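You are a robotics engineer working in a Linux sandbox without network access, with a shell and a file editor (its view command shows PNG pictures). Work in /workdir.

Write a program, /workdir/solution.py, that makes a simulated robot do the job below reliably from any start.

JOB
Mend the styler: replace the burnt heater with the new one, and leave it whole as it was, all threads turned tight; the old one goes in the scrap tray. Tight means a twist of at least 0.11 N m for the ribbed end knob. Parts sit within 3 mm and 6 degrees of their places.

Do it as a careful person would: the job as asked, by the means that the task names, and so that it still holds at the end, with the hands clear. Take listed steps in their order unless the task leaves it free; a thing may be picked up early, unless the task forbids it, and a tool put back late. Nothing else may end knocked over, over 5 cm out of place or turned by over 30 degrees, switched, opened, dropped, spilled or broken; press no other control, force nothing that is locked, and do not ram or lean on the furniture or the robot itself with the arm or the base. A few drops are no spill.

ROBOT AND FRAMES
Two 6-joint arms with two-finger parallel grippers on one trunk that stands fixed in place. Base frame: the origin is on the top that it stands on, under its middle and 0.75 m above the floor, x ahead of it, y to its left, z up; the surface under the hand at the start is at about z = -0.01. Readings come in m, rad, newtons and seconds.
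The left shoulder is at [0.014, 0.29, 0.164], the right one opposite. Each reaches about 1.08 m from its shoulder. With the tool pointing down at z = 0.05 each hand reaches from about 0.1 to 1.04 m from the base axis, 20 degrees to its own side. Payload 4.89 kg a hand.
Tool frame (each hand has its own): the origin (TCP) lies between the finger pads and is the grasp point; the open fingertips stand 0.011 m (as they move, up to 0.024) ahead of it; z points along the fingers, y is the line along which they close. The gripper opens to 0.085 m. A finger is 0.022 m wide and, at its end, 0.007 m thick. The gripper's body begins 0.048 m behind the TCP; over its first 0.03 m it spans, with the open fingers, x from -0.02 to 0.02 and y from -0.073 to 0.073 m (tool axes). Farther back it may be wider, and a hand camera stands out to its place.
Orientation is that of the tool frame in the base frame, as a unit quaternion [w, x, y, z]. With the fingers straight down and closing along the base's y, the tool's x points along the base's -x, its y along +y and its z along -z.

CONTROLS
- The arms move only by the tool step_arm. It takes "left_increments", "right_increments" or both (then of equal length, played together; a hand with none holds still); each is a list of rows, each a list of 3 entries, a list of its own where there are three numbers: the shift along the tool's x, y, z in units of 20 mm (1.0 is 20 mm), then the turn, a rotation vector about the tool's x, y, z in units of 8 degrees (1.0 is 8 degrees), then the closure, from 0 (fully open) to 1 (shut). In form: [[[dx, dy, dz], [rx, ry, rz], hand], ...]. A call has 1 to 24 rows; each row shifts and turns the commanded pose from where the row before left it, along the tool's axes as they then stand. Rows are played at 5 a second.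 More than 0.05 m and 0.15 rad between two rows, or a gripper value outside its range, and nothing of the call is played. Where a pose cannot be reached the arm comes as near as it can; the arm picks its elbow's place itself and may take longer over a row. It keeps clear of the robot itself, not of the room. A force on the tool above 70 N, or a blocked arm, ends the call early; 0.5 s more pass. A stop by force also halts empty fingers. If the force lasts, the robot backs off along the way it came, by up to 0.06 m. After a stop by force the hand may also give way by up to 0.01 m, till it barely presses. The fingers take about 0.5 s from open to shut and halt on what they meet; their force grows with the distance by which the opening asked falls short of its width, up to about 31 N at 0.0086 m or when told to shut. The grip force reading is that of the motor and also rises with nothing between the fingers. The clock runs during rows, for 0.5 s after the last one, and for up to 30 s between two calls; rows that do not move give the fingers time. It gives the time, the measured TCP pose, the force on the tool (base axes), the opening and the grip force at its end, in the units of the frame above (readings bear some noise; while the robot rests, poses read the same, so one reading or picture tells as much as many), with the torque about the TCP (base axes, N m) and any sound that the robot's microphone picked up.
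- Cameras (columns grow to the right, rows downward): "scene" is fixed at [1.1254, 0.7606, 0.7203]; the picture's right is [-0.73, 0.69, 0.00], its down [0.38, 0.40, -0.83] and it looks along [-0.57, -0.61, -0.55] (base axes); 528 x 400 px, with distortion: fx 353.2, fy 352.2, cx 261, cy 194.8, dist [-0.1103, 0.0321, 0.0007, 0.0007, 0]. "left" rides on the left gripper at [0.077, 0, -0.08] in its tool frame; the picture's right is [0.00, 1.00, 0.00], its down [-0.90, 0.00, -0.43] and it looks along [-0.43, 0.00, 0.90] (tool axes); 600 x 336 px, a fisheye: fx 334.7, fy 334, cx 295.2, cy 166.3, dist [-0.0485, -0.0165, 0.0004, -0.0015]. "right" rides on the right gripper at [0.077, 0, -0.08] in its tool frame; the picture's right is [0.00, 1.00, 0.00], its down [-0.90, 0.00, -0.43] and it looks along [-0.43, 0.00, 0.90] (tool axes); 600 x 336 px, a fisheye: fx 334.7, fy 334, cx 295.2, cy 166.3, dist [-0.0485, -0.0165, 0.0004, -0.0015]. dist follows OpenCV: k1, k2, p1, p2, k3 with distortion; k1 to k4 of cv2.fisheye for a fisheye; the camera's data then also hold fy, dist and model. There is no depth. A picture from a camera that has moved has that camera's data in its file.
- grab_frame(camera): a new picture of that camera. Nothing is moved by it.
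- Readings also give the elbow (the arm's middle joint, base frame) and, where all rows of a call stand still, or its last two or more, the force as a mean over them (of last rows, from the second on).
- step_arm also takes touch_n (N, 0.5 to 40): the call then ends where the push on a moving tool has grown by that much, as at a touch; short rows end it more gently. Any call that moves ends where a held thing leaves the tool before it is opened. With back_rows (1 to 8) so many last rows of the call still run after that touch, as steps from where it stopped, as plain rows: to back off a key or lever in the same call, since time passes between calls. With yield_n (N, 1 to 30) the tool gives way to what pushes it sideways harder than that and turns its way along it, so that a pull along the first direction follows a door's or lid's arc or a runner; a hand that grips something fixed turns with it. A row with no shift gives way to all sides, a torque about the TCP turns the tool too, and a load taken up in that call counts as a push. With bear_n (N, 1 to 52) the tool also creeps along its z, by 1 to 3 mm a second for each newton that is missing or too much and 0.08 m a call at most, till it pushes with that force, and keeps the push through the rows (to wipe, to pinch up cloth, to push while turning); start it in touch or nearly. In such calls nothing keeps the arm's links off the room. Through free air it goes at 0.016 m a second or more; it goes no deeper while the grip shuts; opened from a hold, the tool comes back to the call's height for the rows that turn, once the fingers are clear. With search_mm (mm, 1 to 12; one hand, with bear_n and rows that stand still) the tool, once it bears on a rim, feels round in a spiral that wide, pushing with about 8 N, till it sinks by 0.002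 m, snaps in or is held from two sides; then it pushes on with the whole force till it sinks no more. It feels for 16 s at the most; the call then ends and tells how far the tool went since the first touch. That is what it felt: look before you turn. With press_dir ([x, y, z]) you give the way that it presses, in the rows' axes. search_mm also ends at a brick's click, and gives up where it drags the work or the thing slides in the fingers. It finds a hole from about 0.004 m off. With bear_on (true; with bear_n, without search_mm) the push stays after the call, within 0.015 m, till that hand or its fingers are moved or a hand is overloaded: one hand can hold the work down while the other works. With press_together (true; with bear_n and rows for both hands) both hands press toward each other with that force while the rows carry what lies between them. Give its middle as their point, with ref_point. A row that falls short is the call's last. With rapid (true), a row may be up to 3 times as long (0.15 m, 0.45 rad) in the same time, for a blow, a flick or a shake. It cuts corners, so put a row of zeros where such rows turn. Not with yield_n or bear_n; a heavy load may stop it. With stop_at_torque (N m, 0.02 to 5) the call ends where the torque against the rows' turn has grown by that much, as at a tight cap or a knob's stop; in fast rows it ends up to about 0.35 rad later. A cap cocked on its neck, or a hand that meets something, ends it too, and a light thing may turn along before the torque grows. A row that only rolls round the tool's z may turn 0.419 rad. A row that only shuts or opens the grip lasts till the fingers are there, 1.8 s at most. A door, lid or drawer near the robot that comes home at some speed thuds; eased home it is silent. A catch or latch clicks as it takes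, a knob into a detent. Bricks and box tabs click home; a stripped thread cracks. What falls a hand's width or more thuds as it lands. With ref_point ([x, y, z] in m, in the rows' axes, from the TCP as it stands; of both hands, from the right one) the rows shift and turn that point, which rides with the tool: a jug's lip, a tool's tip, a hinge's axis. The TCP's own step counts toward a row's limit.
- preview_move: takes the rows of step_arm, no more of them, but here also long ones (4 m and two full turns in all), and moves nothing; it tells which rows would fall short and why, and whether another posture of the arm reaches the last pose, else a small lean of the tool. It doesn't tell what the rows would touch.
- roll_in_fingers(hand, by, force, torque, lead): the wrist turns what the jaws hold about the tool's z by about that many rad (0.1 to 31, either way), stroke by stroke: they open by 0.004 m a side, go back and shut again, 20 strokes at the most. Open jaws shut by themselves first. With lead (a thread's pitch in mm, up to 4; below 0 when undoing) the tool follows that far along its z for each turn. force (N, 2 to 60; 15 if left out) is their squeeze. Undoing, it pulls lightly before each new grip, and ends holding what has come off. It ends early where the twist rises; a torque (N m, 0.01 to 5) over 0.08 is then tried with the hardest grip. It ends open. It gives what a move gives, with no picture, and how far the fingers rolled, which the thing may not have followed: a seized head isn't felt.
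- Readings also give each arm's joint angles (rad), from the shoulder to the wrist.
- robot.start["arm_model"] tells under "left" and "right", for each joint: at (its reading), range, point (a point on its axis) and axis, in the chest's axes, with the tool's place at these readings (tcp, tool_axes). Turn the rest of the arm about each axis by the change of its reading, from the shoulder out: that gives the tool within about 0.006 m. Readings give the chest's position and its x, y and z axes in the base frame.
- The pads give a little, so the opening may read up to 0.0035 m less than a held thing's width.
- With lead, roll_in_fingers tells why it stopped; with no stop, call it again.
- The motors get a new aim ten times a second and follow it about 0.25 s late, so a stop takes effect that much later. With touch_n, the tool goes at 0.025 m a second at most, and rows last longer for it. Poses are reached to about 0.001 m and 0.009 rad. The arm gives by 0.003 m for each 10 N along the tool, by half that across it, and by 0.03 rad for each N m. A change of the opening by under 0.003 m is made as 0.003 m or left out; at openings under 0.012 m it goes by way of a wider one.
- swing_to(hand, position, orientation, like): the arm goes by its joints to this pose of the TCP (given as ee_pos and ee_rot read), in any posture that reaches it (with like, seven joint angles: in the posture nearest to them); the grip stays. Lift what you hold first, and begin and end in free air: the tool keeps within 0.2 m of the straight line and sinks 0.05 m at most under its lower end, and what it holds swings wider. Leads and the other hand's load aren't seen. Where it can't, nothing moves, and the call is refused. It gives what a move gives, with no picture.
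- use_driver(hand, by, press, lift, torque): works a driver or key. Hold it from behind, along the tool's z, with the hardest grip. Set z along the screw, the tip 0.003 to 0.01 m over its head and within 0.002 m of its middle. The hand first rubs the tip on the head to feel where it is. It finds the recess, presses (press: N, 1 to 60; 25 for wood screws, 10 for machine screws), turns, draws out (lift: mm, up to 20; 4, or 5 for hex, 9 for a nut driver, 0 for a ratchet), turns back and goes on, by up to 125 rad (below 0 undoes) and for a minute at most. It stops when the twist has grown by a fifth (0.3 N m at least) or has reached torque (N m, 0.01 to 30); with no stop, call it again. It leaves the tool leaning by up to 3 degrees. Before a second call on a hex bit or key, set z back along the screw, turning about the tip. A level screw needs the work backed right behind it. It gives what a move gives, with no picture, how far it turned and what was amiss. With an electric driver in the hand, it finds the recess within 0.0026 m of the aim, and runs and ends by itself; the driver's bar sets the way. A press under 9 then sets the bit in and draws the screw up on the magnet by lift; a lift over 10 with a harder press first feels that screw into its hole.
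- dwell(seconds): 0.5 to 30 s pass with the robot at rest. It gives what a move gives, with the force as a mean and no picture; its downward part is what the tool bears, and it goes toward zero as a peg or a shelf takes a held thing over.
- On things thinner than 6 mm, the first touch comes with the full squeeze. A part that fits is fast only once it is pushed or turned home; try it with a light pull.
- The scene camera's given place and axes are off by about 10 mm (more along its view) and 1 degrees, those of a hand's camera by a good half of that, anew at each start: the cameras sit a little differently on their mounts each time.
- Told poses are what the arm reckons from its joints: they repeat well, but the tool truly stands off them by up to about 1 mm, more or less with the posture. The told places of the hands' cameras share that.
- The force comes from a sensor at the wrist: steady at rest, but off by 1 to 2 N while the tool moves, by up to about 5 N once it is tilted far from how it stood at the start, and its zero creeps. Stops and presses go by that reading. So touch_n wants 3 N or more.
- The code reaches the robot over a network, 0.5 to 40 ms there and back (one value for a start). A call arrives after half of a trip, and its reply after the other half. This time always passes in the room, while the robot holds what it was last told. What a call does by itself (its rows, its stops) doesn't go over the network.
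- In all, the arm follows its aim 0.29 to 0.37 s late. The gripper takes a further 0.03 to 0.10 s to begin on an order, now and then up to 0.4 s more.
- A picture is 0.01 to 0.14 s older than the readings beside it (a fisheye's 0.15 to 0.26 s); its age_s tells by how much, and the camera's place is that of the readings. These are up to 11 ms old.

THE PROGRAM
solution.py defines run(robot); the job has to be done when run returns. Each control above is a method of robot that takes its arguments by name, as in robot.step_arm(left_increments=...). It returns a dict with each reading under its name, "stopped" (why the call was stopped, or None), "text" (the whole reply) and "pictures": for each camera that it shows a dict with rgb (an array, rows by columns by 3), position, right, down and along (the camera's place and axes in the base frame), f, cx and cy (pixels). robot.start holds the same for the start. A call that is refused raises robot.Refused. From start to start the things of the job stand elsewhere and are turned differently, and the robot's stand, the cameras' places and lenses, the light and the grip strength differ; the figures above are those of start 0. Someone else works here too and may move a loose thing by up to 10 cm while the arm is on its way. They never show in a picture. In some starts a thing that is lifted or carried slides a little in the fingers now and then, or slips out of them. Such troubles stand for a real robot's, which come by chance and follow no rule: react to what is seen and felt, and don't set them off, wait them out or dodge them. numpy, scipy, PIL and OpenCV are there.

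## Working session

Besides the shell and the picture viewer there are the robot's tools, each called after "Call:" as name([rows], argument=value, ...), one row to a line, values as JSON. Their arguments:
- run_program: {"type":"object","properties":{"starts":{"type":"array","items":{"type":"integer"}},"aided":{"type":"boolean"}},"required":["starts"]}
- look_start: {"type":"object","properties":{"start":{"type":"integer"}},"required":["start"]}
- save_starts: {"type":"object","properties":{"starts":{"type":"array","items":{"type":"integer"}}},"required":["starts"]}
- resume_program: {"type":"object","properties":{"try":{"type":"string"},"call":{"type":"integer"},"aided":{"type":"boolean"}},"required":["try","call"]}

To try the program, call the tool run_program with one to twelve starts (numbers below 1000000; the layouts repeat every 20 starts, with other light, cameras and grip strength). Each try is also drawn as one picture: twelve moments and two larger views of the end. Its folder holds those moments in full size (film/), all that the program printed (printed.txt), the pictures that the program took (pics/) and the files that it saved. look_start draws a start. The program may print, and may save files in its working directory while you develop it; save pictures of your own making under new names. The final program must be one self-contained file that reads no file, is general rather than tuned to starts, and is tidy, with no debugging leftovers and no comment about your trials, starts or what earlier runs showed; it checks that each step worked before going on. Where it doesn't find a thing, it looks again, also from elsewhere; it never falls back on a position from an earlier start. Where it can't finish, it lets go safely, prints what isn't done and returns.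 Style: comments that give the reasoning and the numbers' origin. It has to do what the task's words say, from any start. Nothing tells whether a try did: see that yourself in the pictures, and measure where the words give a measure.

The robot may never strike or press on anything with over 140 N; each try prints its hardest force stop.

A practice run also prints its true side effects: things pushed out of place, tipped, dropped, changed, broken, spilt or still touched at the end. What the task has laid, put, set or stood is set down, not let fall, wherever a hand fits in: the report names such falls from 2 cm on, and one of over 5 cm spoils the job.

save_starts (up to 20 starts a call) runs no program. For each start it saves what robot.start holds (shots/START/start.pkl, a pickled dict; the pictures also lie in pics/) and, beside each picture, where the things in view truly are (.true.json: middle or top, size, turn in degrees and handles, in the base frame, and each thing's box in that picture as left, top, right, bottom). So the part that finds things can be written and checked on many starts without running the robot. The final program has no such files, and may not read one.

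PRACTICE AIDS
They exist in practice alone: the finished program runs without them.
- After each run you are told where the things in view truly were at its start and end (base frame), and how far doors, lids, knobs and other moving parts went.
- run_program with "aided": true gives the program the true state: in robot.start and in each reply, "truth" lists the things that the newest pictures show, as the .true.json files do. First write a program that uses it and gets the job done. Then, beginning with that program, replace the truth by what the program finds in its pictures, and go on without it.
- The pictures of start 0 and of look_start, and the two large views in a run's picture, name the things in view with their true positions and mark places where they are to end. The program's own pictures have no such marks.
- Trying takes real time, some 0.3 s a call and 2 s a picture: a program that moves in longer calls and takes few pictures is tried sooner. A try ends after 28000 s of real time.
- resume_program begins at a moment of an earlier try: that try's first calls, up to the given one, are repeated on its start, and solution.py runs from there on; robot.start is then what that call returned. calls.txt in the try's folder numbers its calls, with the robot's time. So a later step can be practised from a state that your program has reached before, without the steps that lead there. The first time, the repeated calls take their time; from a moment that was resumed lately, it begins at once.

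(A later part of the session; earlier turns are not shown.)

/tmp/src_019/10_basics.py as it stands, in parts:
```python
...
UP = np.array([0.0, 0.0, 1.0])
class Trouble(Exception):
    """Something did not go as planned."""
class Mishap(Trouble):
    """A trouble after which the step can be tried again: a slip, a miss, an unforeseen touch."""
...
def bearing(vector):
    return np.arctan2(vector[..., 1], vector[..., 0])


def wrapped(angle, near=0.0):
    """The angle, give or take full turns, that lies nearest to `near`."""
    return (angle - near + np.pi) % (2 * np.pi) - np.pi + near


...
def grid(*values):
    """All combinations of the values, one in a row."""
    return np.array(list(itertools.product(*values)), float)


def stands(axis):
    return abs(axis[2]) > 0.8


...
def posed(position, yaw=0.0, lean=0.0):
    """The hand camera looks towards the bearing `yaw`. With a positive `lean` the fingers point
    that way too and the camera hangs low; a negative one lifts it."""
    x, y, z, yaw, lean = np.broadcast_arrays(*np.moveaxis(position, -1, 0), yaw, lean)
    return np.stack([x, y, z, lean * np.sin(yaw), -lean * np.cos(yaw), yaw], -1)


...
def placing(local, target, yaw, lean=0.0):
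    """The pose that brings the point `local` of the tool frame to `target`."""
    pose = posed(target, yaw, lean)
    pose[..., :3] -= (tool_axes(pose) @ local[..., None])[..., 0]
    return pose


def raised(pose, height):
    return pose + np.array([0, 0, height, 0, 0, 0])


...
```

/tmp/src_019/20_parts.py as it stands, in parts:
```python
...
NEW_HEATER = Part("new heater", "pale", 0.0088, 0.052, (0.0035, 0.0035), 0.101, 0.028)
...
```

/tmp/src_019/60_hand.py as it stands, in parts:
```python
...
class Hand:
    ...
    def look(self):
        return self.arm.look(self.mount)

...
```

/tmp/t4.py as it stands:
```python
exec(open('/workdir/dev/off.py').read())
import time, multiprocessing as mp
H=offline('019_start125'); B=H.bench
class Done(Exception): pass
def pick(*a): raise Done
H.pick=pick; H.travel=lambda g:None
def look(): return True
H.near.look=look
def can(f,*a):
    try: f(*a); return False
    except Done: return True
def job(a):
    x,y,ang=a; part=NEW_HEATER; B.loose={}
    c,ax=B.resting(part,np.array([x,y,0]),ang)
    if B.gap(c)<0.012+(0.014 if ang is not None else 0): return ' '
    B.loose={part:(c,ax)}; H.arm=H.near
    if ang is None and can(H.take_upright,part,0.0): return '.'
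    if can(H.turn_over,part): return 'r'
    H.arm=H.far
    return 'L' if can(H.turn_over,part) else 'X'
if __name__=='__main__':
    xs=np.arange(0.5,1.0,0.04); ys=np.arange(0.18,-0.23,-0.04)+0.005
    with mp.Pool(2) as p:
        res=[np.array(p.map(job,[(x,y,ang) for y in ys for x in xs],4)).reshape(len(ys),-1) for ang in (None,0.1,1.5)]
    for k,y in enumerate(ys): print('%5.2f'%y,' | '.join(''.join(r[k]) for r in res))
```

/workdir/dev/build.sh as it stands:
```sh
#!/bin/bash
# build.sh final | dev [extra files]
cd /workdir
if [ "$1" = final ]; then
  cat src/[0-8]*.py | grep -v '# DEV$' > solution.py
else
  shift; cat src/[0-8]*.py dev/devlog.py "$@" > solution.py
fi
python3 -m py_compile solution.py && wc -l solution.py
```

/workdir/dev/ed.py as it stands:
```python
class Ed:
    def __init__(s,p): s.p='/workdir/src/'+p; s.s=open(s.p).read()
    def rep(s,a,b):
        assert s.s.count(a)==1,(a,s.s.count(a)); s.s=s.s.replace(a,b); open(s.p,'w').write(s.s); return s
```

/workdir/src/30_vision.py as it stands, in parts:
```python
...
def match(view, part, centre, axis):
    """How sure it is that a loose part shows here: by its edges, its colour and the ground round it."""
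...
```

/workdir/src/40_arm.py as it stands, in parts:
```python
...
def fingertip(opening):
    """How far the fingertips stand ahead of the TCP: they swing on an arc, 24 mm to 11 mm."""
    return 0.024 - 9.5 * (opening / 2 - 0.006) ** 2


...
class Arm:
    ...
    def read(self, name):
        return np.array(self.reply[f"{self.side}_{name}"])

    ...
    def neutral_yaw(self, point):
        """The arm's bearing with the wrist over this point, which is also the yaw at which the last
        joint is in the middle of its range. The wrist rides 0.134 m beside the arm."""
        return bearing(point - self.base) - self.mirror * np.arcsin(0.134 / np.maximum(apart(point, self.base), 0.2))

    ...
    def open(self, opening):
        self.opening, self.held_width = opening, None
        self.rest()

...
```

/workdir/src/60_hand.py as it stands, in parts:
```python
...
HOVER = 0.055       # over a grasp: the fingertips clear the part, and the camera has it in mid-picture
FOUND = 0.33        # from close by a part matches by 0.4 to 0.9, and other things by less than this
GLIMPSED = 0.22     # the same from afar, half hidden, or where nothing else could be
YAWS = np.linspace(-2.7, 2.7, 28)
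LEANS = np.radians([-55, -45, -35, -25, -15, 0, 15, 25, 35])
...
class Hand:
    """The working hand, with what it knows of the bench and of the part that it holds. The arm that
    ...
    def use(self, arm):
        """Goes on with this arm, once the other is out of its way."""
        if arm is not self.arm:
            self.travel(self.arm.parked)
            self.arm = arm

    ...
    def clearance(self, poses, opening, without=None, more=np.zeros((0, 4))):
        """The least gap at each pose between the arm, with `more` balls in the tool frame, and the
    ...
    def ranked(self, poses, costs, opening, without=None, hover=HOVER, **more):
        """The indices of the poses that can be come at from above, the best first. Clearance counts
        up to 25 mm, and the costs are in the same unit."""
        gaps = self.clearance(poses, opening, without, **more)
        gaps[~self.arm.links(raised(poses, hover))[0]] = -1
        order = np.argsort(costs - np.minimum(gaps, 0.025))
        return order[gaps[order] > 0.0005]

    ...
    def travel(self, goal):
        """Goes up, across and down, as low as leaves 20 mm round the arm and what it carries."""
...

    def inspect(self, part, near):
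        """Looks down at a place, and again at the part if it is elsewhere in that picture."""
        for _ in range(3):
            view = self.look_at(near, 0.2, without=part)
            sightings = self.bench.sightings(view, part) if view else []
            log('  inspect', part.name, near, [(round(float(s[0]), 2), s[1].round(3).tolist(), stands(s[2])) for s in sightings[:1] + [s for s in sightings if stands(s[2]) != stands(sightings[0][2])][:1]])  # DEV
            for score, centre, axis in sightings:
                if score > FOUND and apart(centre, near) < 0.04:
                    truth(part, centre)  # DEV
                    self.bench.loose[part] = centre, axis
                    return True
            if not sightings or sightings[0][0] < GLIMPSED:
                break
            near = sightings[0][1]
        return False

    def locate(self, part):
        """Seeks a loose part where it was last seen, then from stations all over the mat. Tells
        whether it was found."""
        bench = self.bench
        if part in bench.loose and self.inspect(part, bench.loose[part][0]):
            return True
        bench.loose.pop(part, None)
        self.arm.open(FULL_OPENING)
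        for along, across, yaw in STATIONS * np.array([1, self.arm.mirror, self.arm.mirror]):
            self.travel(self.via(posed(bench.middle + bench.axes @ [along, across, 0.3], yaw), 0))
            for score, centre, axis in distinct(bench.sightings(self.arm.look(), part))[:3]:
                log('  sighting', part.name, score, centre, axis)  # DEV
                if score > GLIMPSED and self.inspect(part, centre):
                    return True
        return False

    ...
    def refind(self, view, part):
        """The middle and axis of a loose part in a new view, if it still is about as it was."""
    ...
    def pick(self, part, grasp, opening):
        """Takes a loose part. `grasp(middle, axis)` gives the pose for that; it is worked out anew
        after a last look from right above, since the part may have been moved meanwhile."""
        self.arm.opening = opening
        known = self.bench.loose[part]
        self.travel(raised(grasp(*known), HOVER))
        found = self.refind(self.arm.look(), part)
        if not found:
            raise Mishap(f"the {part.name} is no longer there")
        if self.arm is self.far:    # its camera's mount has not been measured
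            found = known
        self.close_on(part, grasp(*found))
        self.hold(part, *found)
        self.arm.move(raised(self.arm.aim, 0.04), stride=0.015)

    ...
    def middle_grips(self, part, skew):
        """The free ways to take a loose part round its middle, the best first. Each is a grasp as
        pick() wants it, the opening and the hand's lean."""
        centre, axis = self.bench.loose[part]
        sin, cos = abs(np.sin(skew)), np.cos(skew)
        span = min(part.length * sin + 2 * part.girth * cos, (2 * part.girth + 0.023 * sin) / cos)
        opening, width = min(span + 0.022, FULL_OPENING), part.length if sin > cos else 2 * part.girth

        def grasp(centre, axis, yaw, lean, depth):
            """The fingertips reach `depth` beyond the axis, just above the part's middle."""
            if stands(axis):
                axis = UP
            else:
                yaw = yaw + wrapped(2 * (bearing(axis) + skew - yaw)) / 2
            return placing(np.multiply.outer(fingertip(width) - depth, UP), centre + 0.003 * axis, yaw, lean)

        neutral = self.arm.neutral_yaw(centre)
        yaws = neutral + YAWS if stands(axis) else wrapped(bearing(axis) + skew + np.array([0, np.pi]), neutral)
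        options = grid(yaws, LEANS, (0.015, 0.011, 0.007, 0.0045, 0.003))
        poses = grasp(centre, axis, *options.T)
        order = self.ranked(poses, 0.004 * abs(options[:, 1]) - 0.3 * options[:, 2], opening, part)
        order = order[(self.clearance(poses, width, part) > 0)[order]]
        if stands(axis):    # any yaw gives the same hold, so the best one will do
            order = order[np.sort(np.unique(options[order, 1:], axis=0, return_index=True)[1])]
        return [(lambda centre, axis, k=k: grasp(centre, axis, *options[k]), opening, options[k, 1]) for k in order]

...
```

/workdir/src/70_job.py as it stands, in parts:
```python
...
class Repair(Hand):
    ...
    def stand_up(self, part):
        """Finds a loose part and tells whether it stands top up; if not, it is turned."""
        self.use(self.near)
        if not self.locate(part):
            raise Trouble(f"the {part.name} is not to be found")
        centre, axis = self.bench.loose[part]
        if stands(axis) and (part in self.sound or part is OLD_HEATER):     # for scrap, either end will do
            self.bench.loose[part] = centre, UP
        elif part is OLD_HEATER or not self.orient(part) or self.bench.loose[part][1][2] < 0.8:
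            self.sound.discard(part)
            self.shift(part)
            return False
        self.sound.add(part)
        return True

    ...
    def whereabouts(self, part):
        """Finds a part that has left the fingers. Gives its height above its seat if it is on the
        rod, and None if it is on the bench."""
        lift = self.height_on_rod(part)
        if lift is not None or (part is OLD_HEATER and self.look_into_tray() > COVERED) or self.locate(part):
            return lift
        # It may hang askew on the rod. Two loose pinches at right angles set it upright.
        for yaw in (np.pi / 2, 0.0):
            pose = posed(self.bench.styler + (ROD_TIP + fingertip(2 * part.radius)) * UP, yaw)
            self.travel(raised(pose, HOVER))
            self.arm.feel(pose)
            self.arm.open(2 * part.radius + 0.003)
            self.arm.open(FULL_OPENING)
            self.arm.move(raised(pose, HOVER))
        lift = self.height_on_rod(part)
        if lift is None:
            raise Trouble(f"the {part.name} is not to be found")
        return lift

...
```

```bash
cd /workdir && python3 - <<'EOF'
exec(open('/workdir/dev/ed.py').read())
e=Ed('60_hand.py')
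i=e.s.index("        def grasp(centre, axis, yaw, lean, depth):"); j=e.s.index("        order = order[(self.clearance(poses, width")
e.rep(e.s[i:j],'''        def grasp(centre, axis, yaw, lean, depth, aside):
            """The fingertips reach `depth` beyond the axis, just above the part's middle. Held end to
            end, it may also be taken `aside`, which keeps the fingers off the mat's edge."""
            if stands(axis):
                axis = UP
            else:
                yaw = yaw + wrapped(2 * (bearing(axis) + skew - yaw)) / 2
            target = centre + 0.003 * axis + np.multiply.outer(aside, np.cross(axis, UP))
            return placing(np.multiply.outer(fingertip(width) - depth, UP), target, yaw, lean)

        neutral = self.arm.neutral_yaw(centre)
        yaws = neutral + YAWS if stands(axis) else wrapped(bearing(axis) + skew + np.array([0, np.pi]), neutral)
        options = grid(yaws, LEANS, (0.015, 0.011, 0.007, 0.0045, 0.003), (0, -0.008, 0.008) if sin > cos else [0])
        poses = grasp(centre, axis, *options.T)
        order = self.ranked(poses, abs(options) @ [0, 0.004, -0.3, 0.3], opening, part)
''')
EOF
sed -i 's/ys=np.arange(0.18,-0.23,-0.04)+0.005/ys=np.array([0.12,0.11,0.105,0.1,0.085,0.06,-0.02,-0.2,-0.22,-0.23])/' /tmp/t4.py; python3 /tmp/t4.py
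cat > dev/arms.py <<'EOF'
# test harness: has the left arm do the job, or the far arm do the turning
_find = Repair.find_styler
def _find2(self):
    k = int(np.sum(self.arm.robot.start['pictures']['scene']['rgb'][::50, ::50].astype(int)))
    if not hasattr(self, '_mode'):
        self._mode = MODES[k % len(MODES)]; print('mode', self._mode)
        if 'L' in self._mode:
            _find(self); self.arm, self.near, self.far = self.far, self.far, self.near
    return _find(self)
Repair.find_styler = _find2
_turn = Hand.turn_over
def _turn2(self, part):
    if 'F' in self._mode and self.arm is self.near and not hasattr(self, '_once'):
        self._once = 1; print('far', part.name); return False
    return _turn(self, part)
Hand.turn_over = _turn2
_take = Hand.take_upright
def _take2(self, part, yaw):
    if 'F' in self._mode and part is not NEW_HEATER and not hasattr(self, '_once'): return False
    return _take(self, part, yaw)
Hand.take_upright = _take2
EOF
cat > /tmp/cfg.py <<'EOF'
MODES=['L','F','LF','F']
SEED=2; RATE=0.8; COUNT=1; WHICH=['burnt heater']
EOF
dev/build.sh dev /tmp/cfg.py dev/arms.py dev/inject.py
```

```text
 0.12 ........rrrrr | rrrrrrrrLLLLL | rrrrrrrrLLLLL
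 0.11 ........rrrrr | rrrrrrrrLLLXX | rrrrrrrrrrrLL
 0.10 ........rrrrr | rrrrrrrrLLLXX | rrrrrrrrrLrLL
 0.10 ........rrrrr | rrrrrrrrLLLXX | rrrrrrrrLrrLL
 0.09 ........rrrrr | rrrrrrrrrrLXX | rrrrrrrrrrLLL
 0.06 ......rrrrr   | rrrrr   rr    | rrrrr   rr   
-0.02 .....r rX.rrr | rrrrr   Xr    | rrrrr   Xr   
-0.20 .....rrrrrrrr | rrrrrrrrrrrrr | rrrrrrrrrrrrX
-0.22 .....rrrrrrrr | rrrrrrrrrrrXX | rrrrrrXXXXXXX
-0.23 .....rrrrrrrr | rrrrrrrrrrrXX | rrrrrrrrrrrXX
1534 solution.py
```

Call:
run_program(starts=[141,161,181,145,144,140,143,146,149,152], aided=true)

```text
start 141: the program ran to its end; ended at 537 s after 342 calls; force stops 0; side effects: none; picture: runs/020_start141/film.png
truly, at the start (base frame, m): new heater middle [0.604, 0.116, -0.001], turned 180.0 degrees; bristle barrel middle [0.747, -0.005, 0.138], turned 180.0 degrees; ribbed end knob middle [0.747, -0.005, 0.184], turned 180.0 degrees; scrap tray top [0.972, 0.0, 0.006], turned 180.0 degrees; styler leaflet middle [0.663, -0.355, 0.123], turned -176.0 degrees
truly, at the end (base frame, m): bristle barrel middle [0.747, -0.005, 0.138], turned -176.0 degrees; ribbed end knob middle [0.747, -0.005, 0.184], turned 141.0 degrees; burnt heater middle [0.965, 0.014, 0.015], turned 32.0 degrees; scrap tray top [0.972, 0.0, 0.006], turned 180.0 degrees; styler leaflet middle [0.663, -0.355, 0.123], turned -176.0 degrees
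mode LF
far new heater
drop burnt  [ 0.75 -0.01  0.23]
Trying again: slip.
The styler is mended.

start 161: the program ran to its end; ended at 499 s after 327 calls; force stops 0; side effects: none; picture: runs/020_start161/film.png
truly, at the start (base frame, m): new heater middle [0.604, 0.117, -0.001], turned 180.0 degrees; bristle barrel middle [0.747, -0.005, 0.138], turned -180.0 degrees; ribbed end knob middle [0.747, -0.005, 0.184], turned -180.0 degrees; scrap tray top [0.972, 0.0, 0.006], turned -180.0 degrees; styler handle middle [0.747, -0.005, 0.096], turned -180.0 degrees
truly, at the end (base frame, m): new heater middle [0.747, -0.005, 0.129], turned 130.0 degrees; heat shield middle [0.747, -0.005, 0.133], turned 178.0 degrees; bristle barrel middle [0.747, -0.006, 0.138], turned 179.0 degrees; ribbed end knob middle [0.747, -0.005, 0.184], turned 94.0 degrees; burnt heater middle [0.964, -0.014, 0.015], turned 138.0 degrees; scrap tray top [0.972, 0.0, 0.006], turned -180.0 degrees
mode F
far new heater
drop burnt  [ 0.75 -0.01  0.2 ]
Trying again: slip.
The styler is mended.

start 181: the program ran to its end; ended at 522 s after 340 calls; force stops 0; side effects: none; picture: runs/020_start181/film.png
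truly, at the start (base frame, m): new heater middle [0.604, 0.117, -0.001], turned 180.0 degrees; bristle barrel middle [0.747, -0.005, 0.138], turned -180.0 degrees; ribbed end knob middle [0.747, -0.005, 0.184], turned -180.0 degrees; scrap tray top [0.972, 0.0, 0.006], turned -180.0 degrees; styler leaflet middle [0.663, -0.355, 0.123], turned -176.0 degrees; styler handle middle [0.747, -0.005, 0.096], turned -180.0 degrees; green work board middle [0.747, -0.06, 0.019], turned -180.0 degrees
truly, at the end (base frame, m): bristle barrel middle [0.747, -0.005, 0.138], turned -175.0 degrees; ribbed end knob middle [0.747, -0.005, 0.184], turned 136.0 degrees; burnt heater middle [0.966, 0.009, 0.015], turned 33.0 degrees; scrap tray top [0.972, 0.0, 0.006], turned -180.0 degrees
mode LF
far new heater
drop burnt  [ 0.75 -0.01  0.2 ]
Trying again: slip.
The styler is mended.

start 145: the program ran to its end; ended at 478 s after 297 calls; force stops 0; side effects: hb burnt was dropped, not set down; picture: runs/020_start145/film.png
truly, at the start (base frame, m): new heater middle [0.736, 0.076, 0.028], turned -78.0 degrees; bristle barrel middle [0.747, -0.005, 0.138], turned 180.0 degrees; ribbed end knob middle [0.747, -0.005, 0.184], turned 180.0 degrees; scrap tray top [0.972, 0.0, 0.006], turned 180.0 degrees; styler handle middle [0.747, -0.005, 0.096], turned 180.0 degrees
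truly, at the end (base frame, m): heat shield middle [0.747, -0.005, 0.133], turned 179.0 degrees; bristle barrel middle [0.747, -0.005, 0.138], turned 178.0 degrees; ribbed end knob middle [0.747, -0.005, 0.184], turned 100.0 degrees; burnt heater middle [0.962, -0.019, 0.015], turned 147.0 degrees; scrap tray top [0.972, 0.0, 0.006], turned 180.0 degrees
mode F
drop burnt  [ 0.97 -0.01  0.27]
Trying again: slip.
far heat shield
Trying again: the heat shield is no longer there.
The styler is mended.

start 144: the program ran to its end; ended at 472 s after 307 calls; force stops 0; side effects: none; picture: runs/020_start144/film.png
truly, at the start (base frame, m): new heater middle [0.541, -0.153, 0.028], turned -32.0 degrees; bristle barrel middle [0.747, -0.105, 0.138], turned 180.0 degrees; ribbed end knob middle [0.747, -0.105, 0.184], turned 180.0 degrees; scrap tray top [0.972, -0.1, 0.006], turned 180.0 degrees; styler leaflet middle [0.728, -0.465, 0.123], turned -176.0 degrees; styler handle middle [0.747, -0.105, 0.096], turned 180.0 degrees
truly, at the end (base frame, m): new heater middle [0.747, -0.105, 0.129], turned -37.0 degrees; bristle barrel middle [0.747, -0.105, 0.138], turned 178.0 degrees; ribbed end knob middle [0.747, -0.105, 0.184], turned 103.0 degrees; burnt heater middle [0.966, -0.121, 0.015], turned 146.0 degrees; scrap tray top [0.972, -0.1, 0.006], turned 180.0 degrees
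mode L
drop burnt  [ 0.75 -0.1   0.21]
Trying again: slip.
The styler is mended.

start 140: the program ran to its end; ended at 521 s after 341 calls; force stops 0; side effects: none; picture: runs/020_start140/film.png
truly, at the start (base frame, m): new heater middle [0.646, -0.012, 0.028], turned -32.0 degrees; bristle barrel middle [0.747, -0.005, 0.138], turned -180.0 degrees; ribbed end knob middle [0.747, -0.005, 0.184], turned -180.0 degrees; scrap tray top [0.972, 0.0, 0.006], turned -180.0 degrees; styler leaflet middle [0.726, -0.331, 0.123], turned 178.0 degrees
truly, at the end (base frame, m): bristle barrel middle [0.747, -0.004, 0.138], turned -180.0 degrees; ribbed end knob middle [0.747, -0.005, 0.184], turned 136.0 degrees; burnt heater middle [0.966, 0.018, 0.015], turned -150.0 degrees; scrap tray top [0.972, 0.0, 0.006], turned -180.0 degrees
mode LF
drop burnt  [ 0.75 -0.01  0.2 ]
Trying again: slip.
far heat shield
The styler is mended.

start 143: the program ran to its end; ended at 485 s after 313 calls; force stops 0; side effects: none; picture: runs/020_start143/film.png
truly, at the start (base frame, m): new heater middle [0.717, -0.082, 0.028], turned 129.0 degrees; bristle barrel middle [0.747, -0.005, 0.138], turned -180.0 degrees; ribbed end knob middle [0.747, -0.005, 0.184], turned -180.0 degrees; scrap tray top [0.972, 0.0, 0.006], turned -180.0 degrees; styler handle middle [0.747, -0.005, 0.096], turned -180.0 degrees
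truly, at the end (base frame, m): new heater middle [0.747, -0.005, 0.129], turned -166.0 degrees; heat shield middle [0.747, -0.005, 0.133], turned 178.0 degrees; bristle barrel middle [0.747, -0.005, 0.138], turned 180.0 degrees; ribbed end knob middle [0.747, -0.005, 0.184], turned 97.0 degrees; burnt heater middle [0.963, -0.015, 0.015], turned 139.0 degrees; scrap tray top [0.972, 0.0, 0.006], turned -180.0 degrees
mode F
drop burnt  [ 0.75 -0.01  0.21]
Trying again: slip.
far heat shield
The styler is mended.

start 146: the program ran to its end; ended at 462 s after 299 calls; force stops 0; side effects: hb burnt was dropped, not set down; picture: runs/020_start146/film.png
truly, at the start (base frame, m): new heater middle [0.771, -0.084, 0.028], turned -149.0 degrees; bristle barrel middle [0.747, -0.005, 0.138], turned -180.0 degrees; ribbed end knob middle [0.747, -0.005, 0.184], turned -180.0 degrees; scrap tray top [0.972, 0.0, 0.006], turned -180.0 degrees; styler leaflet middle [0.712, -0.335, 0.123], turned -177.0 degrees; styler handle middle [0.747, -0.005, 0.096], turned -180.0 degrees
truly, at the end (base frame, m): bristle barrel middle [0.747, -0.004, 0.138], turned -180.0 degrees; ribbed end knob middle [0.747, -0.005, 0.184], turned 137.0 degrees; burnt heater middle [0.955, 0.02, 0.015], turned -147.0 degrees; scrap tray top [0.972, 0.0, 0.006], turned 180.0 degrees
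mode L
drop burnt  [0.95 0.01 0.3 ]
Trying again: slip.
The styler is mended.

start 149: the program ran to its end; ended at 509 s after 333 calls; force stops 0; side effects: none; picture: runs/020_start149/film.png
truly, at the start (base frame, m): new heater middle [0.646, -0.07, 0.028], turned -100.0 degrees; bristle barrel middle [0.747, -0.005, 0.138], turned 180.0 degrees; ribbed end knob middle [0.747, -0.005, 0.184], turned 180.0 degrees; scrap tray top [0.972, 0.0, 0.006], turned 180.0 degrees; styler handle middle [0.747, -0.005, 0.096], turned 180.0 degrees
truly, at the end (base frame, m): heat shield middle [0.746, -0.005, 0.133], turned 178.0 degrees; bristle barrel middle [0.747, -0.005, 0.138], turned -179.0 degrees; ribbed end knob middle [0.747, -0.005, 0.184], turned 100.0 degrees; burnt heater middle [0.963, -0.015, 0.015], turned -41.0 degrees; scrap tray top [0.972, 0.0, 0.006], turned 180.0 degrees
mode F
drop burnt  [ 0.75 -0.01  0.23]
Trying again: slip.
far heat shield
The styler is mended.

start 152: the program ran to its end; ended at 623 s after 407 calls; force stops 0; side effects: none; picture: runs/020_start152/film.png
truly, at the start (base frame, m): new heater middle [0.535, 0.075, 0.028], turned 9.0 degrees; bristle barrel middle [0.747, -0.005, 0.138], turned 180.0 degrees; ribbed end knob middle [0.747, -0.005, 0.184], turned 180.0 degrees; scrap tray top [0.972, 0.0, 0.006], turned 180.0 degrees
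truly, at the end (base frame, m): bristle barrel middle [0.746, -0.005, 0.138], turned 180.0 degrees; ribbed end knob middle [0.747, -0.006, 0.184], turned 133.0 degrees; burnt heater middle [0.955, 0.008, 0.015], turned -134.0 degrees; scrap tray top [0.974, 0.0, 0.006], turned -179.0 degrees
mode LF
drop burnt  [0.89 0.   0.3 ]
Trying again: slip.
far burnt heater
Trying again: the part has left the fingers.
The styler is mended.
```

```bash
cd /workdir && f() { sed 's/array//g; s/np.False_/L/g; s/np.True_/S/g' | cut -c1-175; }; grep -v '^   play\|^   pic' runs/020_start145/log.txt | grep -B5 -A4 'MISHAP the heat' | f; echo; awk '/INJECT/{f=1} f' runs/020_start152/log.txt | grep -v '^   play\|^   pic' | head -34 | grep -v 'TRUE.*xx' | f; grep -h 'refind' -A1 runs/020_start{141,161,181}/log.txt | grep -A1 'refind new' | grep TRUE | f
```

```text
  inspect heat shield [ 0.7978 -0.1512  0.0325] [(0.78, [0.797, -0.154, 0.032], S), (0.31, [0.814, -0.141, 0.015], L)]
      TRUE heat shield err [ 0.  -1.7  0.5] at [0.797, -0.152, 0.032] tilt 0 yaw -176.0
  turn_over heat shield skew 0.0 lean -15.0 (([-0.0008,  0.    ,  0.0114]), ([ 0.2588,  0.    , -0.9659])) to 0.0 -15.0
  refind heat shield 0.0 0.0267 (([ 0.7958, -0.1584,  0.0325]), ([ 0., -0.,  1.]))
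      TRUE heat shield err [-1.2 -6.4  0.5] at [0.797, -0.152, 0.032] tilt 0 yaw -176.0
MISHAP the heat shield is no longer there
  inspect heat shield [ 0.797  -0.1537  0.0325] [(0.79, [0.797, -0.153, 0.032], S), (0.28, [0.817, -0.14, 0.015], L)]
      TRUE heat shield err [ 0.1 -1.3  0.4] at [0.797, -0.152, 0.032] tilt 0 yaw -176.0
  refind heat shield 0.7611 0.7647 (([ 0.797 , -0.1533,  0.0324]), ([-0.0001, -0.0001,  1.    ]))
      TRUE heat shield err [-0.  -1.3  0.4] at [0.797, -0.152, 0.032] tilt 0 yaw -176.0

INJECT burnt heater [ 0.8881  0.0038  0.3011 -0.3675 -0.3521 -0.6651] 0.0047
MISHAP slip
  on rod burnt heater 0.0 [-0.0672  0.3047 18.7545]
      TRUE burnt heater err [-147.8   36.1  137.5] at [0.894, -0.042, 0.011] tilt 90 yaw -150.0
  tray at [ 0.9752 -0.0048  0.0027] dark 0.0
  sighting burnt heater 0.0518 [ 0.824  -0.0297  0.0287] [0. 0. 1.]
  sighting burnt heater 0.0 [ 0.8926 -0.0305  0.0115] [ 0.1736 -0.9848  0.    ]
  sighting burnt heater 0.281 [ 0.9146 -0.0473  0.0135] [-0.8357 -0.5437 -0.0773]
  inspect burnt heater [ 0.9146 -0.0473  0.0135] [(0.37, [0.893, -0.043, 0.012], L), (0.23, [0.895, -0.045, 0.029], S)]
      TRUE burnt heater err [-0.9 -1.3  0.6] at [0.894, -0.042, 0.011] tilt 90 yaw -150.0
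===== lay the burnt heater in the scrap tray real 389
  tray at [ 0.975  -0.0047  0.0027] dark 0.0
  inspect burnt heater [ 0.8931 -0.0433  0.0116] [(0.39, [0.893, -0.044, 0.012], L), (0.17, [0.892, -0.04, 0.029], S)]
      TRUE burnt heater err [-1.  -1.5  0.6] at [0.894, -0.042, 0.011] tilt 90 yaw -150.0
  turn_over burnt heater skew 85.0 lean 15.0 (([-0.008 , -0.0023,  0.0193]), ([ 0.0841,  0.9962, -0.0227])) to 89.8702 15.0
  refind burnt heater 0.179 0.3965 (([ 0.8963, -0.048 ,  0.0115]), ([-0.5736,  0.8191, -0.0008]))
      TRUE burnt heater err [ 2.3 -6.   0.5] at [0.894, -0.042, 0.011] tilt 90 yaw -150.0
MISHAP the part has left the fingers
  sighting burnt heater -0.0 [ 0.8242 -0.0311  0.0287] [0. 0. 1.]
  sighting burnt heater 0.0 [ 0.8864 -0.0235  0.0115] [ 0.1736 -0.9848  0.    ]
  sighting burnt heater 0.3092 [ 0.9088 -0.0421  0.0135] [0.9123 0.4022 0.077 ]
  inspect burnt heater [ 0.9088 -0.0421  0.0135] [(0.41, [0.886, -0.035, 0.012], L), (0.26, [0.896, -0.05, 0.029], S)]
      TRUE burnt heater err [-0.7 -0.7  0.6] at [0.887, -0.034, 0.011] tilt 90 yaw -154.0
  turn_over burnt heater skew 40.0 lean -15.0 (([0.0022, 0.0019, 0.02  ]), ([-0.7398, -0.6428, -0.1988])) to -89.9618 -15.0
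  refind burnt heater 0.3325 0.337 (([ 0.8896, -0.0328,  0.0115]), ([-0.4312,  0.9022,  0.0036]))
      TRUE burnt heater err [2.6 1.2 0.5] at [0.887, -0.034, 0.011] tilt 90 yaw -154.0
  set_down burnt heater [0.6364 0.0516 0.0027] [ -3.9526 -14.457  164.7087] things 0.0
  inspect burnt heater [0.6364 0.0516 0.0115] [(0.44, [0.636, 0.053, 0.011], L), (0.22, [0.62, 0.053, 0.029], S)]
      TRUE burnt heater err [-1.3 -1.3  0.5] at [0.637, 0.054, 0.011] tilt 90 yaw -105.0
  turn_over burnt heater skew 0.0 lean 25.0 (([-0.0027, -0.    ,  0.0222]), ([ 0.9045,  0.    , -0.4265])) to 0.0 -64.7551
  refind burnt heater 0.5887 0.5887 (([0.6354, 0.053 , 0.0114]), ([-0.9651,  0.2618,  0.0103]))
      TRUE burnt heater err [-1.6 -1.   0.4] at [0.637, 0.054, 0.011] tilt 90 yaw -105.0
  set_down burnt heater [0.6364 0.0516 0.0027] [-58.0195  28.7264  63.6593] things 0.0035
  inspect burnt heater [0.6364 0.0516 0.0287] [(0.78, [0.635, 0.051, 0.029], S), (0.25, [0.625, 0.066, 0.012], L)]
      TRUE new heater err [-0.6  0.4  0.7] at [0.604, 0.116, -0.001] tilt 90 yaw 180.0
      TRUE new heater err [-0.5 -1.2  0.6] at [0.604, 0.116, -0.001] tilt 90 yaw 180.0
      TRUE new heater err [-0.9  0.7  0.8] at [0.512, -0.032, 0.011] tilt 90 yaw 132.0
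      TRUE new heater err [-0.6  0.5  0.7] at [0.512, -0.032, 0.011] tilt 90 yaw 132.0
      TRUE new heater err [-0.4  0.1  0.8] at [0.597, 0.048, 0.028] tilt 0 yaw 177.0
      TRUE new heater err [-0.6  0.6  1. ] at [0.597, 0.048, 0.028] tilt 0 yaw 177.0
      TRUE new heater err [-1.2 -0.4  0.4] at [0.604, 0.117, -0.001] tilt 90 yaw 180.0
      TRUE new heater err [4.6 1.5 0.2] at [0.604, 0.117, -0.001] tilt 90 yaw 180.0
      TRUE new heater err [-1.2 -0.3  0.5] at [0.518, -0.047, 0.028] tilt 0 yaw 134.0
      TRUE new heater err [-1.4 -0.3  0.6] at [0.518, -0.047, 0.028] tilt 0 yaw 134.0
      TRUE new heater err [-0.8 -2.   0.4] at [0.604, 0.117, -0.001] tilt 90 yaw 180.0
      TRUE new heater err [-2.9  6.   0.4] at [0.604, 0.117, -0.001] tilt 90 yaw 180.0
      TRUE new heater err [-1.7 -1.5  0.4] at [0.54, -0.071, 0.028] tilt 0 yaw 168.0
      TRUE new heater err [-1.4 -1.5  0.5] at [0.54, -0.071, 0.028] tilt 0 yaw 168.0
```

```bash
cd /workdir && cat > src/00_header.py <<'EOF'
"""Mends a hair styler: swaps its burnt heater for the new one and lays the old one in the scrap tray.

The styler stands upright in a stand. A rod rises from its handle, and on the rod sit the heater,
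the heat shield over that, the bristle barrel over both, and the end knob that screws on its tip.
One arm takes these off in turn, sets them down on the mat and puts them back round the new heater.

All places come from the hand camera, by fitting the parts' outlines to its pictures. Every step is
checked by the grip's width, the force or a picture. A part that has slipped or has been moved is
sought again, stood up if need be, and the step is repeated.
"""

EOF
python3 - <<'EOF'
exec(open('/workdir/dev/ed.py').read())
e=Ed('60_hand.py')
e.rep('''        known = self.bench.loose[part]
        self.travel(raised(grasp(*known), HOVER))
        found = self.refind(self.arm.look(), part)
        if not found:
            raise Mishap(f"the {part.name} is no longer there")
        if self.arm is self.far:    # its camera's mount has not been measured
            found = known
''','''        found = self.bench.loose[part]
        self.travel(raised(grasp(*found), HOVER))
        if self.arm is self.near:   # the other camera's mount has not been measured
            found = self.refind(self.arm.look(), part)
        if not found:
            raise Mishap(f"the {part.name} is no longer there")
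''')
e.rep("    def inspect(self, part, near):","    def inspect(self, part, near, least):")
e.rep("if score > FOUND and apart","if score > least and apart")
e.rep('''    def locate(self, part):
        """Seeks a loose part where it was last seen, then from stations all over the mat. Tells
        whether it was found."""''','''    def locate(self, part, least=FOUND):
        """Seeks a loose part where it was last seen, then from stations all over the mat. Tells
        whether it was found, with at least this match."""''')
e.rep("self.inspect(part, bench.loose[part][0]):","self.inspect(part, bench.loose[part][0], least):")
e.rep("and self.inspect(part, centre):","and self.inspect(part, centre, least):")
e=Ed('70_job.py')
e.rep("        if not self.locate(part):\n","        if not (self.locate(part) or self.locate(part, GLIMPSED)):\n")
e.rep('''        if lift is None:
            raise Trouble(f"the {part.name} is not to be found")
''','''        if lift is None and not self.locate(part, GLIMPSED):
            raise Trouble(f"the {part.name} is not to be found")
''')
e.rep("self.travel(self.arm.parked)","self.travel(posed(self.bench.styler + [-0.2, -0.05 * self.arm.mirror, 0.34]))")
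EOF
cat > /tmp/cfg.py <<'EOF'
SEED=3; RATE=0.5; COUNT=2; WHICH=['end knob','bristle barrel','heat shield','new heater']
EOF
dev/build.sh dev /tmp/cfg.py dev/inject.py; awk 'length>120 && !/# DEV$/ {print FILENAME": "FNR": "length}' src/*.py; python3 -m pyflakes --version 2>&1 | head -1
```

```text
1522 solution.py
python3.13: No module named pyflakes
```

Call:
run_program(starts=[132,133,134,135,136,137,138,139,165,164,166,163], aided=true)

```text
start 132: the program ran to its end; ended at 476 s after 321 calls; force stops 0; side effects: none; picture: runs/021_start132/film.png
truly, at the start (base frame, m): new heater middle [0.535, 0.075, 0.028], turned 9.0 degrees; bristle barrel middle [0.747, -0.005, 0.138], turned 180.0 degrees; ribbed end knob middle [0.747, -0.005, 0.184], turned 180.0 degrees; scrap tray top [0.972, 0.0, 0.006], turned 180.0 degrees; styler leaflet middle [0.837, -0.338, 0.123], turned -178.0 degrees
truly, at the end (base frame, m): new heater middle [0.747, -0.006, 0.129], turned -7.0 degrees; bristle barrel middle [0.747, -0.004, 0.138], turned 180.0 degrees; ribbed end knob middle [0.747, -0.005, 0.184], turned 97.0 degrees; burnt heater middle [0.956, -0.015, 0.015], turned -53.0 degrees; scrap tray top [0.972, 0.0, 0.006], turned 180.0 degrees; styler handle middle [0.747, -0.005, 0.096], turned 179.0 degrees; green work board middle [0.747, -0.06, 0.019], turned 180.0 degrees
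drop bristl [ 0.75 -0.01  0.27]
Trying again: slip.
drop new he [0.53 0.07 0.2 ]
Trying again: slip.
The styler is mended.

start 133: the program ran to its end; ended at 469 s after 294 calls; force stops 0; side effects: none; picture: runs/021_start133/film.png
truly, at the start (base frame, m): new heater middle [0.696, -0.092, 0.028], turned -81.0 degrees; bristle barrel middle [0.747, -0.005, 0.138], turned -180.0 degrees; ribbed end knob middle [0.747, -0.005, 0.184], turned -180.0 degrees; scrap tray top [0.972, 0.0, 0.006], turned -180.0 degrees; styler handle middle [0.747, -0.005, 0.096], turned -180.0 degrees; styler leaflet middle [0.764, -0.361, 0.123], turned -171.0 degrees
truly, at the end (base frame, m): new heater middle [0.747, -0.005, 0.129], turned 173.0 degrees; bristle barrel middle [0.747, -0.005, 0.138], turned -172.0 degrees; ribbed end knob middle [0.747, -0.005, 0.184], turned 98.0 degrees; burnt heater middle [0.954, -0.012, 0.015], turned -49.0 degrees; scrap tray top [0.972, 0.0, 0.006], turned 180.0 degrees; styler handle middle [0.747, -0.005, 0.096], turned 179.0 degrees; green work board middle [0.747, -0.06, 0.019], turned 180.0 degrees
drop heat s [ 0.58 -0.07  0.26]
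Trying again: slip.
The styler is mended.

start 134: the program ran to its end; ended at 577 s after 375 calls; force stops 0; side effects: none; picture: runs/021_start134/film.png
truly, at the start (base frame, m): new heater middle [0.58, -0.054, 0.028], turned 117.0 degrees; bristle barrel middle [0.747, -0.005, 0.138], turned -180.0 degrees; ribbed end knob middle [0.747, -0.005, 0.184], turned -180.0 degrees; scrap tray top [0.972, 0.0, 0.006], turned -180.0 degrees
truly, at the end (base frame, m): new heater middle [0.747, -0.005, 0.129], turned 114.0 degrees; bristle barrel middle [0.747, -0.006, 0.138], turned 178.0 degrees; ribbed end knob middle [0.747, -0.005, 0.184], turned 59.0 degrees; burnt heater middle [0.963, -0.002, 0.015], turned -59.0 degrees; scrap tray top [0.975, -0.001, 0.006], turned -178.0 degrees; styler handle middle [0.747, -0.005, 0.096], turned 179.0 degrees; green work board middle [0.747, -0.06, 0.019], turned 180.0 degrees; styler leaflet middle [0.72, -0.329, 0.123], turned -179.0 degrees
drop end kn [ 0.75 -0.    0.24]
Trying again: slip.
Trying again: the fingers did not meet the end knob.
The styler is mended.

start 135: the program ran to its end; ended at 546 s after 341 calls; force stops 0; side effects: none; picture: runs/021_start135/film.png
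truly, at the start (base frame, m): new heater middle [0.793, -0.078, 0.028], turned -17.0 degrees; bristle barrel middle [0.747, -0.005, 0.138], turned 180.0 degrees; ribbed end knob middle [0.747, -0.005, 0.184], turned 180.0 degrees; scrap tray top [0.972, 0.0, 0.006], turned 180.0 degrees
truly, at the end (base frame, m): new heater middle [0.747, -0.005, 0.129], turned -107.0 degrees; bristle barrel middle [0.747, -0.006, 0.138], turned -175.0 degrees; ribbed end knob middle [0.747, -0.005, 0.184], turned -169.0 degrees; burnt heater middle [0.96, -0.018, 0.015], turned -38.0 degrees; scrap tray top [0.972, 0.0, 0.006], turned 180.0 degrees; styler handle middle [0.747, -0.005, 0.096], turned 179.0 degrees; green work board middle [0.747, -0.06, 0.019], turned 180.0 degrees
drop end kn [ 0.75 -0.01  0.24]
Trying again: slip.
drop heat s [ 0.75 -0.01  0.23]
Trying again: slip.
The styler is mended.

start 136: the program ran to its end; ended at 479 s after 320 calls; force stops 0; side effects: none; picture: runs/021_start136/film.png
truly, at the start (base frame, m): new heater middle [0.6, -0.029, 0.028], turned 10.0 degrees; bristle barrel middle [0.747, -0.005, 0.138], turned -180.0 degrees; ribbed end knob middle [0.747, -0.005, 0.184], turned -180.0 degrees; scrap tray top [0.972, 0.0, 0.006], turned -180.0 degrees; styler handle middle [0.747, -0.005, 0.096], turned -180.0 degrees; green work board middle [0.747, -0.06, 0.019], turned -180.0 degrees; styler leaflet middle [0.823, -0.37, 0.123], turned -170.0 degrees
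truly, at the end (base frame, m): new heater middle [0.747, -0.004, 0.129], turned -10.0 degrees; bristle barrel middle [0.747, -0.005, 0.138], turned -179.0 degrees; ribbed end knob middle [0.747, -0.005, 0.184], turned 99.0 degrees; burnt heater middle [0.961, -0.014, 0.015], turned -40.0 degrees; scrap tray top [0.972, 0.0, 0.006], turned 180.0 degrees; styler handle middle [0.747, -0.005, 0.096], turned 179.0 degrees; green work board middle [0.747, -0.06, 0.019], turned 180.0 degrees
drop bristl [ 0.75 -0.01  0.23]
Trying again: slip.
drop new he [ 0.6  -0.03  0.24]
Trying again: slip.
The styler is mended.

start 137: the program ran to its end; ended at 496 s after 311 calls; force stops 0; side effects: none; picture: runs/021_start137/film.png
truly, at the start (base frame, m): new heater middle [0.631, -0.083, 0.028], turned 175.0 degrees; heat shield middle [0.747, -0.005, 0.133], turned 180.0 degrees; bristle barrel middle [0.747, -0.005, 0.138], turned -180.0 degrees; ribbed end knob middle [0.747, -0.005, 0.184], turned -180.0 degrees; scrap tray top [0.972, 0.0, 0.006], turned -180.0 degrees; styler leaflet middle [0.807, -0.366, 0.123], turned 169.0 degrees
truly, at the end (base frame, m): new heater middle [0.747, -0.004, 0.129], turned 171.0 degrees; bristle barrel middle [0.747, -0.004, 0.138], turned -113.0 degrees; ribbed end knob middle [0.747, -0.005, 0.184], turned 103.0 degrees; burnt heater middle [0.96, -0.009, 0.015], turned -55.0 degrees; scrap tray top [0.972, 0.0, 0.006], turned 180.0 degrees; styler handle middle [0.747, -0.005, 0.096], turned 179.0 degrees; green work board middle [0.747, -0.06, 0.019], turned 180.0 degrees
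drop bristl [ 0.74 -0.11  0.34]
Trying again: slip.
The styler is mended.

start 138: the program ran to its end; ended at 524 s after 330 calls; force stops 0; side effects: none; picture: runs/021_start138/film.png
truly, at the start (base frame, m): new heater middle [0.538, -0.049, 0.028], turned 142.0 degrees; heat shield middle [0.747, -0.005, 0.133], turned 180.0 degrees; bristle barrel middle [0.747, -0.005, 0.138], turned -180.0 degrees; ribbed end knob middle [0.747, -0.005, 0.184], turned -180.0 degrees; scrap tray top [0.972, 0.0, 0.006], turned -180.0 degrees
truly, at the end (base frame, m): new heater middle [0.747, -0.005, 0.129], turned 139.0 degrees; heat shield middle [0.747, -0.005, 0.133], turned 179.0 degrees; bristle barrel middle [0.747, -0.004, 0.138], turned 179.0 degrees; ribbed end knob middle [0.747, -0.005, 0.184], turned -112.0 degrees; burnt heater middle [0.961, -0.015, 0.015], turned -40.0 degrees; scrap tray top [0.972, 0.0, 0.006], turned -180.0 degrees; styler handle middle [0.747, -0.005, 0.096], turned 179.0 degrees; green work board middle [0.747, -0.06, 0.019], turned -180.0 degrees
drop end kn [ 0.75 -0.01  0.24]
Trying again: slip.
The styler is mended.

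start 139: the program ran to its end; ended at 454 s after 293 calls; force stops 0; side effects: none; picture: runs/021_start139/film.png
truly, at the start (base frame, m): new heater middle [0.632, 0.081, 0.028], turned 3.0 degrees; bristle barrel middle [0.747, -0.005, 0.138], turned 180.0 degrees; ribbed end knob middle [0.747, -0.005, 0.184], turned 180.0 degrees; scrap tray top [0.972, 0.0, 0.006], turned 180.0 degrees; styler leaflet middle [0.637, -0.325, 0.123], turned 179.0 degrees
truly, at the end (base frame, m): new heater middle [0.747, -0.005, 0.129], turned -1.0 degrees; heat shield middle [0.747, -0.006, 0.133], turned 180.0 degrees; bristle barrel middle [0.747, -0.005, 0.138], turned -177.0 degrees; ribbed end knob middle [0.747, -0.005, 0.184], turned 98.0 degrees; burnt heater middle [0.957, -0.007, 0.015], turned -62.0 degrees; scrap tray top [0.972, 0.0, 0.006], turned 180.0 degrees; styler handle middle [0.747, -0.005, 0.096], turned 179.0 degrees; styler leaflet middle [0.637, -0.325, 0.123], turned 179.0 degrees; green work board middle [0.747, -0.06, 0.019], turned 180.0 degrees
drop bristl [ 0.75 -0.01  0.28]
Trying again: slip.
The styler is mended.

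start 165: the program ran to its end; ended at 469 s after 295 calls; force stops 0; side effects: none; picture: runs/021_start165/film.png
truly, at the start (base frame, m): new heater middle [0.736, 0.076, 0.028], turned -78.0 degrees; heat shield middle [0.747, -0.005, 0.133], turned 180.0 degrees; bristle barrel middle [0.747, -0.005, 0.138], turned 180.0 degrees; ribbed end knob middle [0.747, -0.005, 0.184], turned 180.0 degrees; scrap tray top [0.972, 0.0, 0.006], turned 180.0 degrees; styler leaflet middle [0.843, -0.368, 0.123], turned 179.0 degrees; styler handle middle [0.747, -0.005, 0.096], turned 180.0 degrees; green work board middle [0.747, -0.06, 0.019], turned 180.0 degrees
truly, at the end (base frame, m): new heater middle [0.747, -0.005, 0.129], turned -137.0 degrees; heat shield middle [0.747, -0.005, 0.133], turned -176.0 degrees; bristle barrel middle [0.747, -0.005, 0.138], turned 178.0 degrees; ribbed end knob middle [0.747, -0.005, 0.184], turned 96.0 degrees; burnt heater middle [0.964, -0.014, 0.015], turned -37.0 degrees; scrap tray top [0.972, 0.0, 0.006], turned 180.0 degrees; styler handle middle [0.747, -0.005, 0.096], turned 179.0 degrees; green work board middle [0.747, -0.06, 0.019], turned 180.0 degrees
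drop heat s [ 0.75 -0.01  0.2 ]
Trying again: slip.
The styler is mended.

start 164: the program ran to its end; ended at 440 s after 284 calls; force stops 0; side effects: none; picture: runs/021_start164/film.png
truly, at the start (base frame, m): new heater middle [0.541, -0.153, 0.028], turned -32.0 degrees; heat shield middle [0.747, -0.105, 0.133], turned 180.0 degrees; bristle barrel middle [0.747, -0.105, 0.138], turned -180.0 degrees; ribbed end knob middle [0.747, -0.105, 0.184], turned -180.0 degrees; scrap tray top [0.972, -0.1, 0.006], turned -180.0 degrees; styler leaflet middle [0.728, -0.465, 0.123], turned -176.0 degrees; styler handle middle [0.747, -0.105, 0.096], turned -180.0 degrees
truly, at the end (base frame, m): new heater middle [0.747, -0.105, 0.129], turned -37.0 degrees; heat shield middle [0.747, -0.106, 0.133], turned 179.0 degrees; bristle barrel middle [0.747, -0.105, 0.138], turned 179.0 degrees; ribbed end knob middle [0.747, -0.105, 0.184], turned 104.0 degrees; burnt heater middle [0.958, -0.113, 0.015], turned -43.0 degrees; scrap tray top [0.972, -0.1, 0.006], turned 180.0 degrees; styler handle middle [0.747, -0.105, 0.096], turned 179.0 degrees; green work board middle [0.747, -0.16, 0.019], turned 180.0 degrees; styler leaflet middle [0.728, -0.465, 0.123], turned -176.0 degrees
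The styler is mended.

start 166: the program ran to its end; ended at 561 s after 342 calls; force stops 0; side effects: none; picture: runs/021_start166/film.png
truly, at the start (base frame, m): new heater middle [0.771, -0.084, 0.028], turned -149.0 degrees; bristle barrel middle [0.747, -0.005, 0.138], turned -180.0 degrees; ribbed end knob middle [0.747, -0.005, 0.184], turned -180.0 degrees; scrap tray top [0.972, 0.0, 0.006], turned -180.0 degrees; styler leaflet middle [0.712, -0.335, 0.123], turned -177.0 degrees
truly, at the end (base frame, m): new heater middle [0.747, -0.005, 0.129], turned 134.0 degrees; bristle barrel middle [0.748, -0.005, 0.138], turned 92.0 degrees; ribbed end knob middle [0.747, -0.005, 0.184], turned 99.0 degrees; burnt heater middle [0.962, -0.004, 0.015], turned -62.0 degrees; scrap tray top [0.972, 0.0, 0.006], turned 180.0 degrees; styler handle middle [0.747, -0.005, 0.096], turned 179.0 degrees; green work board middle [0.747, -0.06, 0.019], turned 180.0 degrees; styler leaflet middle [0.712, -0.335, 0.123], turned -177.0 degrees
drop bristl [ 0.62 -0.07  0.24]
Trying again: slip.
drop new he [ 0.77 -0.07  0.27]
Trying again: slip.
The styler is mended.

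start 163: the program ran to its end; ended at 581 s after 371 calls; force stops 0; side effects: none; picture: runs/021_start163/film.png
truly, at the start (base frame, m): new heater middle [0.717, -0.082, 0.028], turned 129.0 degrees; heat shield middle [0.747, -0.005, 0.133], turned 180.0 degrees; bristle barrel middle [0.747, -0.005, 0.138], turned 180.0 degrees; ribbed end knob middle [0.747, -0.005, 0.184], turned 180.0 degrees; scrap tray top [0.972, 0.0, 0.006], turned 180.0 degrees; styler leaflet middle [0.701, -0.362, 0.123], turned -175.0 degrees
truly, at the end (base frame, m): new heater middle [0.747, -0.005, 0.129], turned -167.0 degrees; bristle barrel middle [0.747, -0.005, 0.138], turned 168.0 degrees; ribbed end knob middle [0.747, -0.005, 0.184], turned 98.0 degrees; burnt heater middle [0.959, -0.012, 0.015], turned -45.0 degrees; scrap tray top [0.972, 0.0, 0.006], turned 180.0 degrees; styler handle middle [0.747, -0.005, 0.096], turned 179.0 degrees; green work board middle [0.747, -0.06, 0.019], turned 180.0 degrees; styler leaflet middle [0.701, -0.362, 0.123], turned -175.0 degrees
drop heat s [ 0.67 -0.01  0.3 ]
Trying again: slip.
Trying again: the part has left the fingers.
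The styler is mended.
```

```bash
cd /workdir && dev/build.sh final && wc solution.py && python -m py_compile solution.py && grep -n -i "DEV\|truth\|log(" solution.py | head -20
```

```text
1437 solution.py
 1437  9449 74628 solution.py
180:        r, g, b = np.moveaxis(np.log(rgb + 8), -1, 0)
365:    and axis for the unknowns x, which are held to `guess` with the standard deviations `spread`.
```

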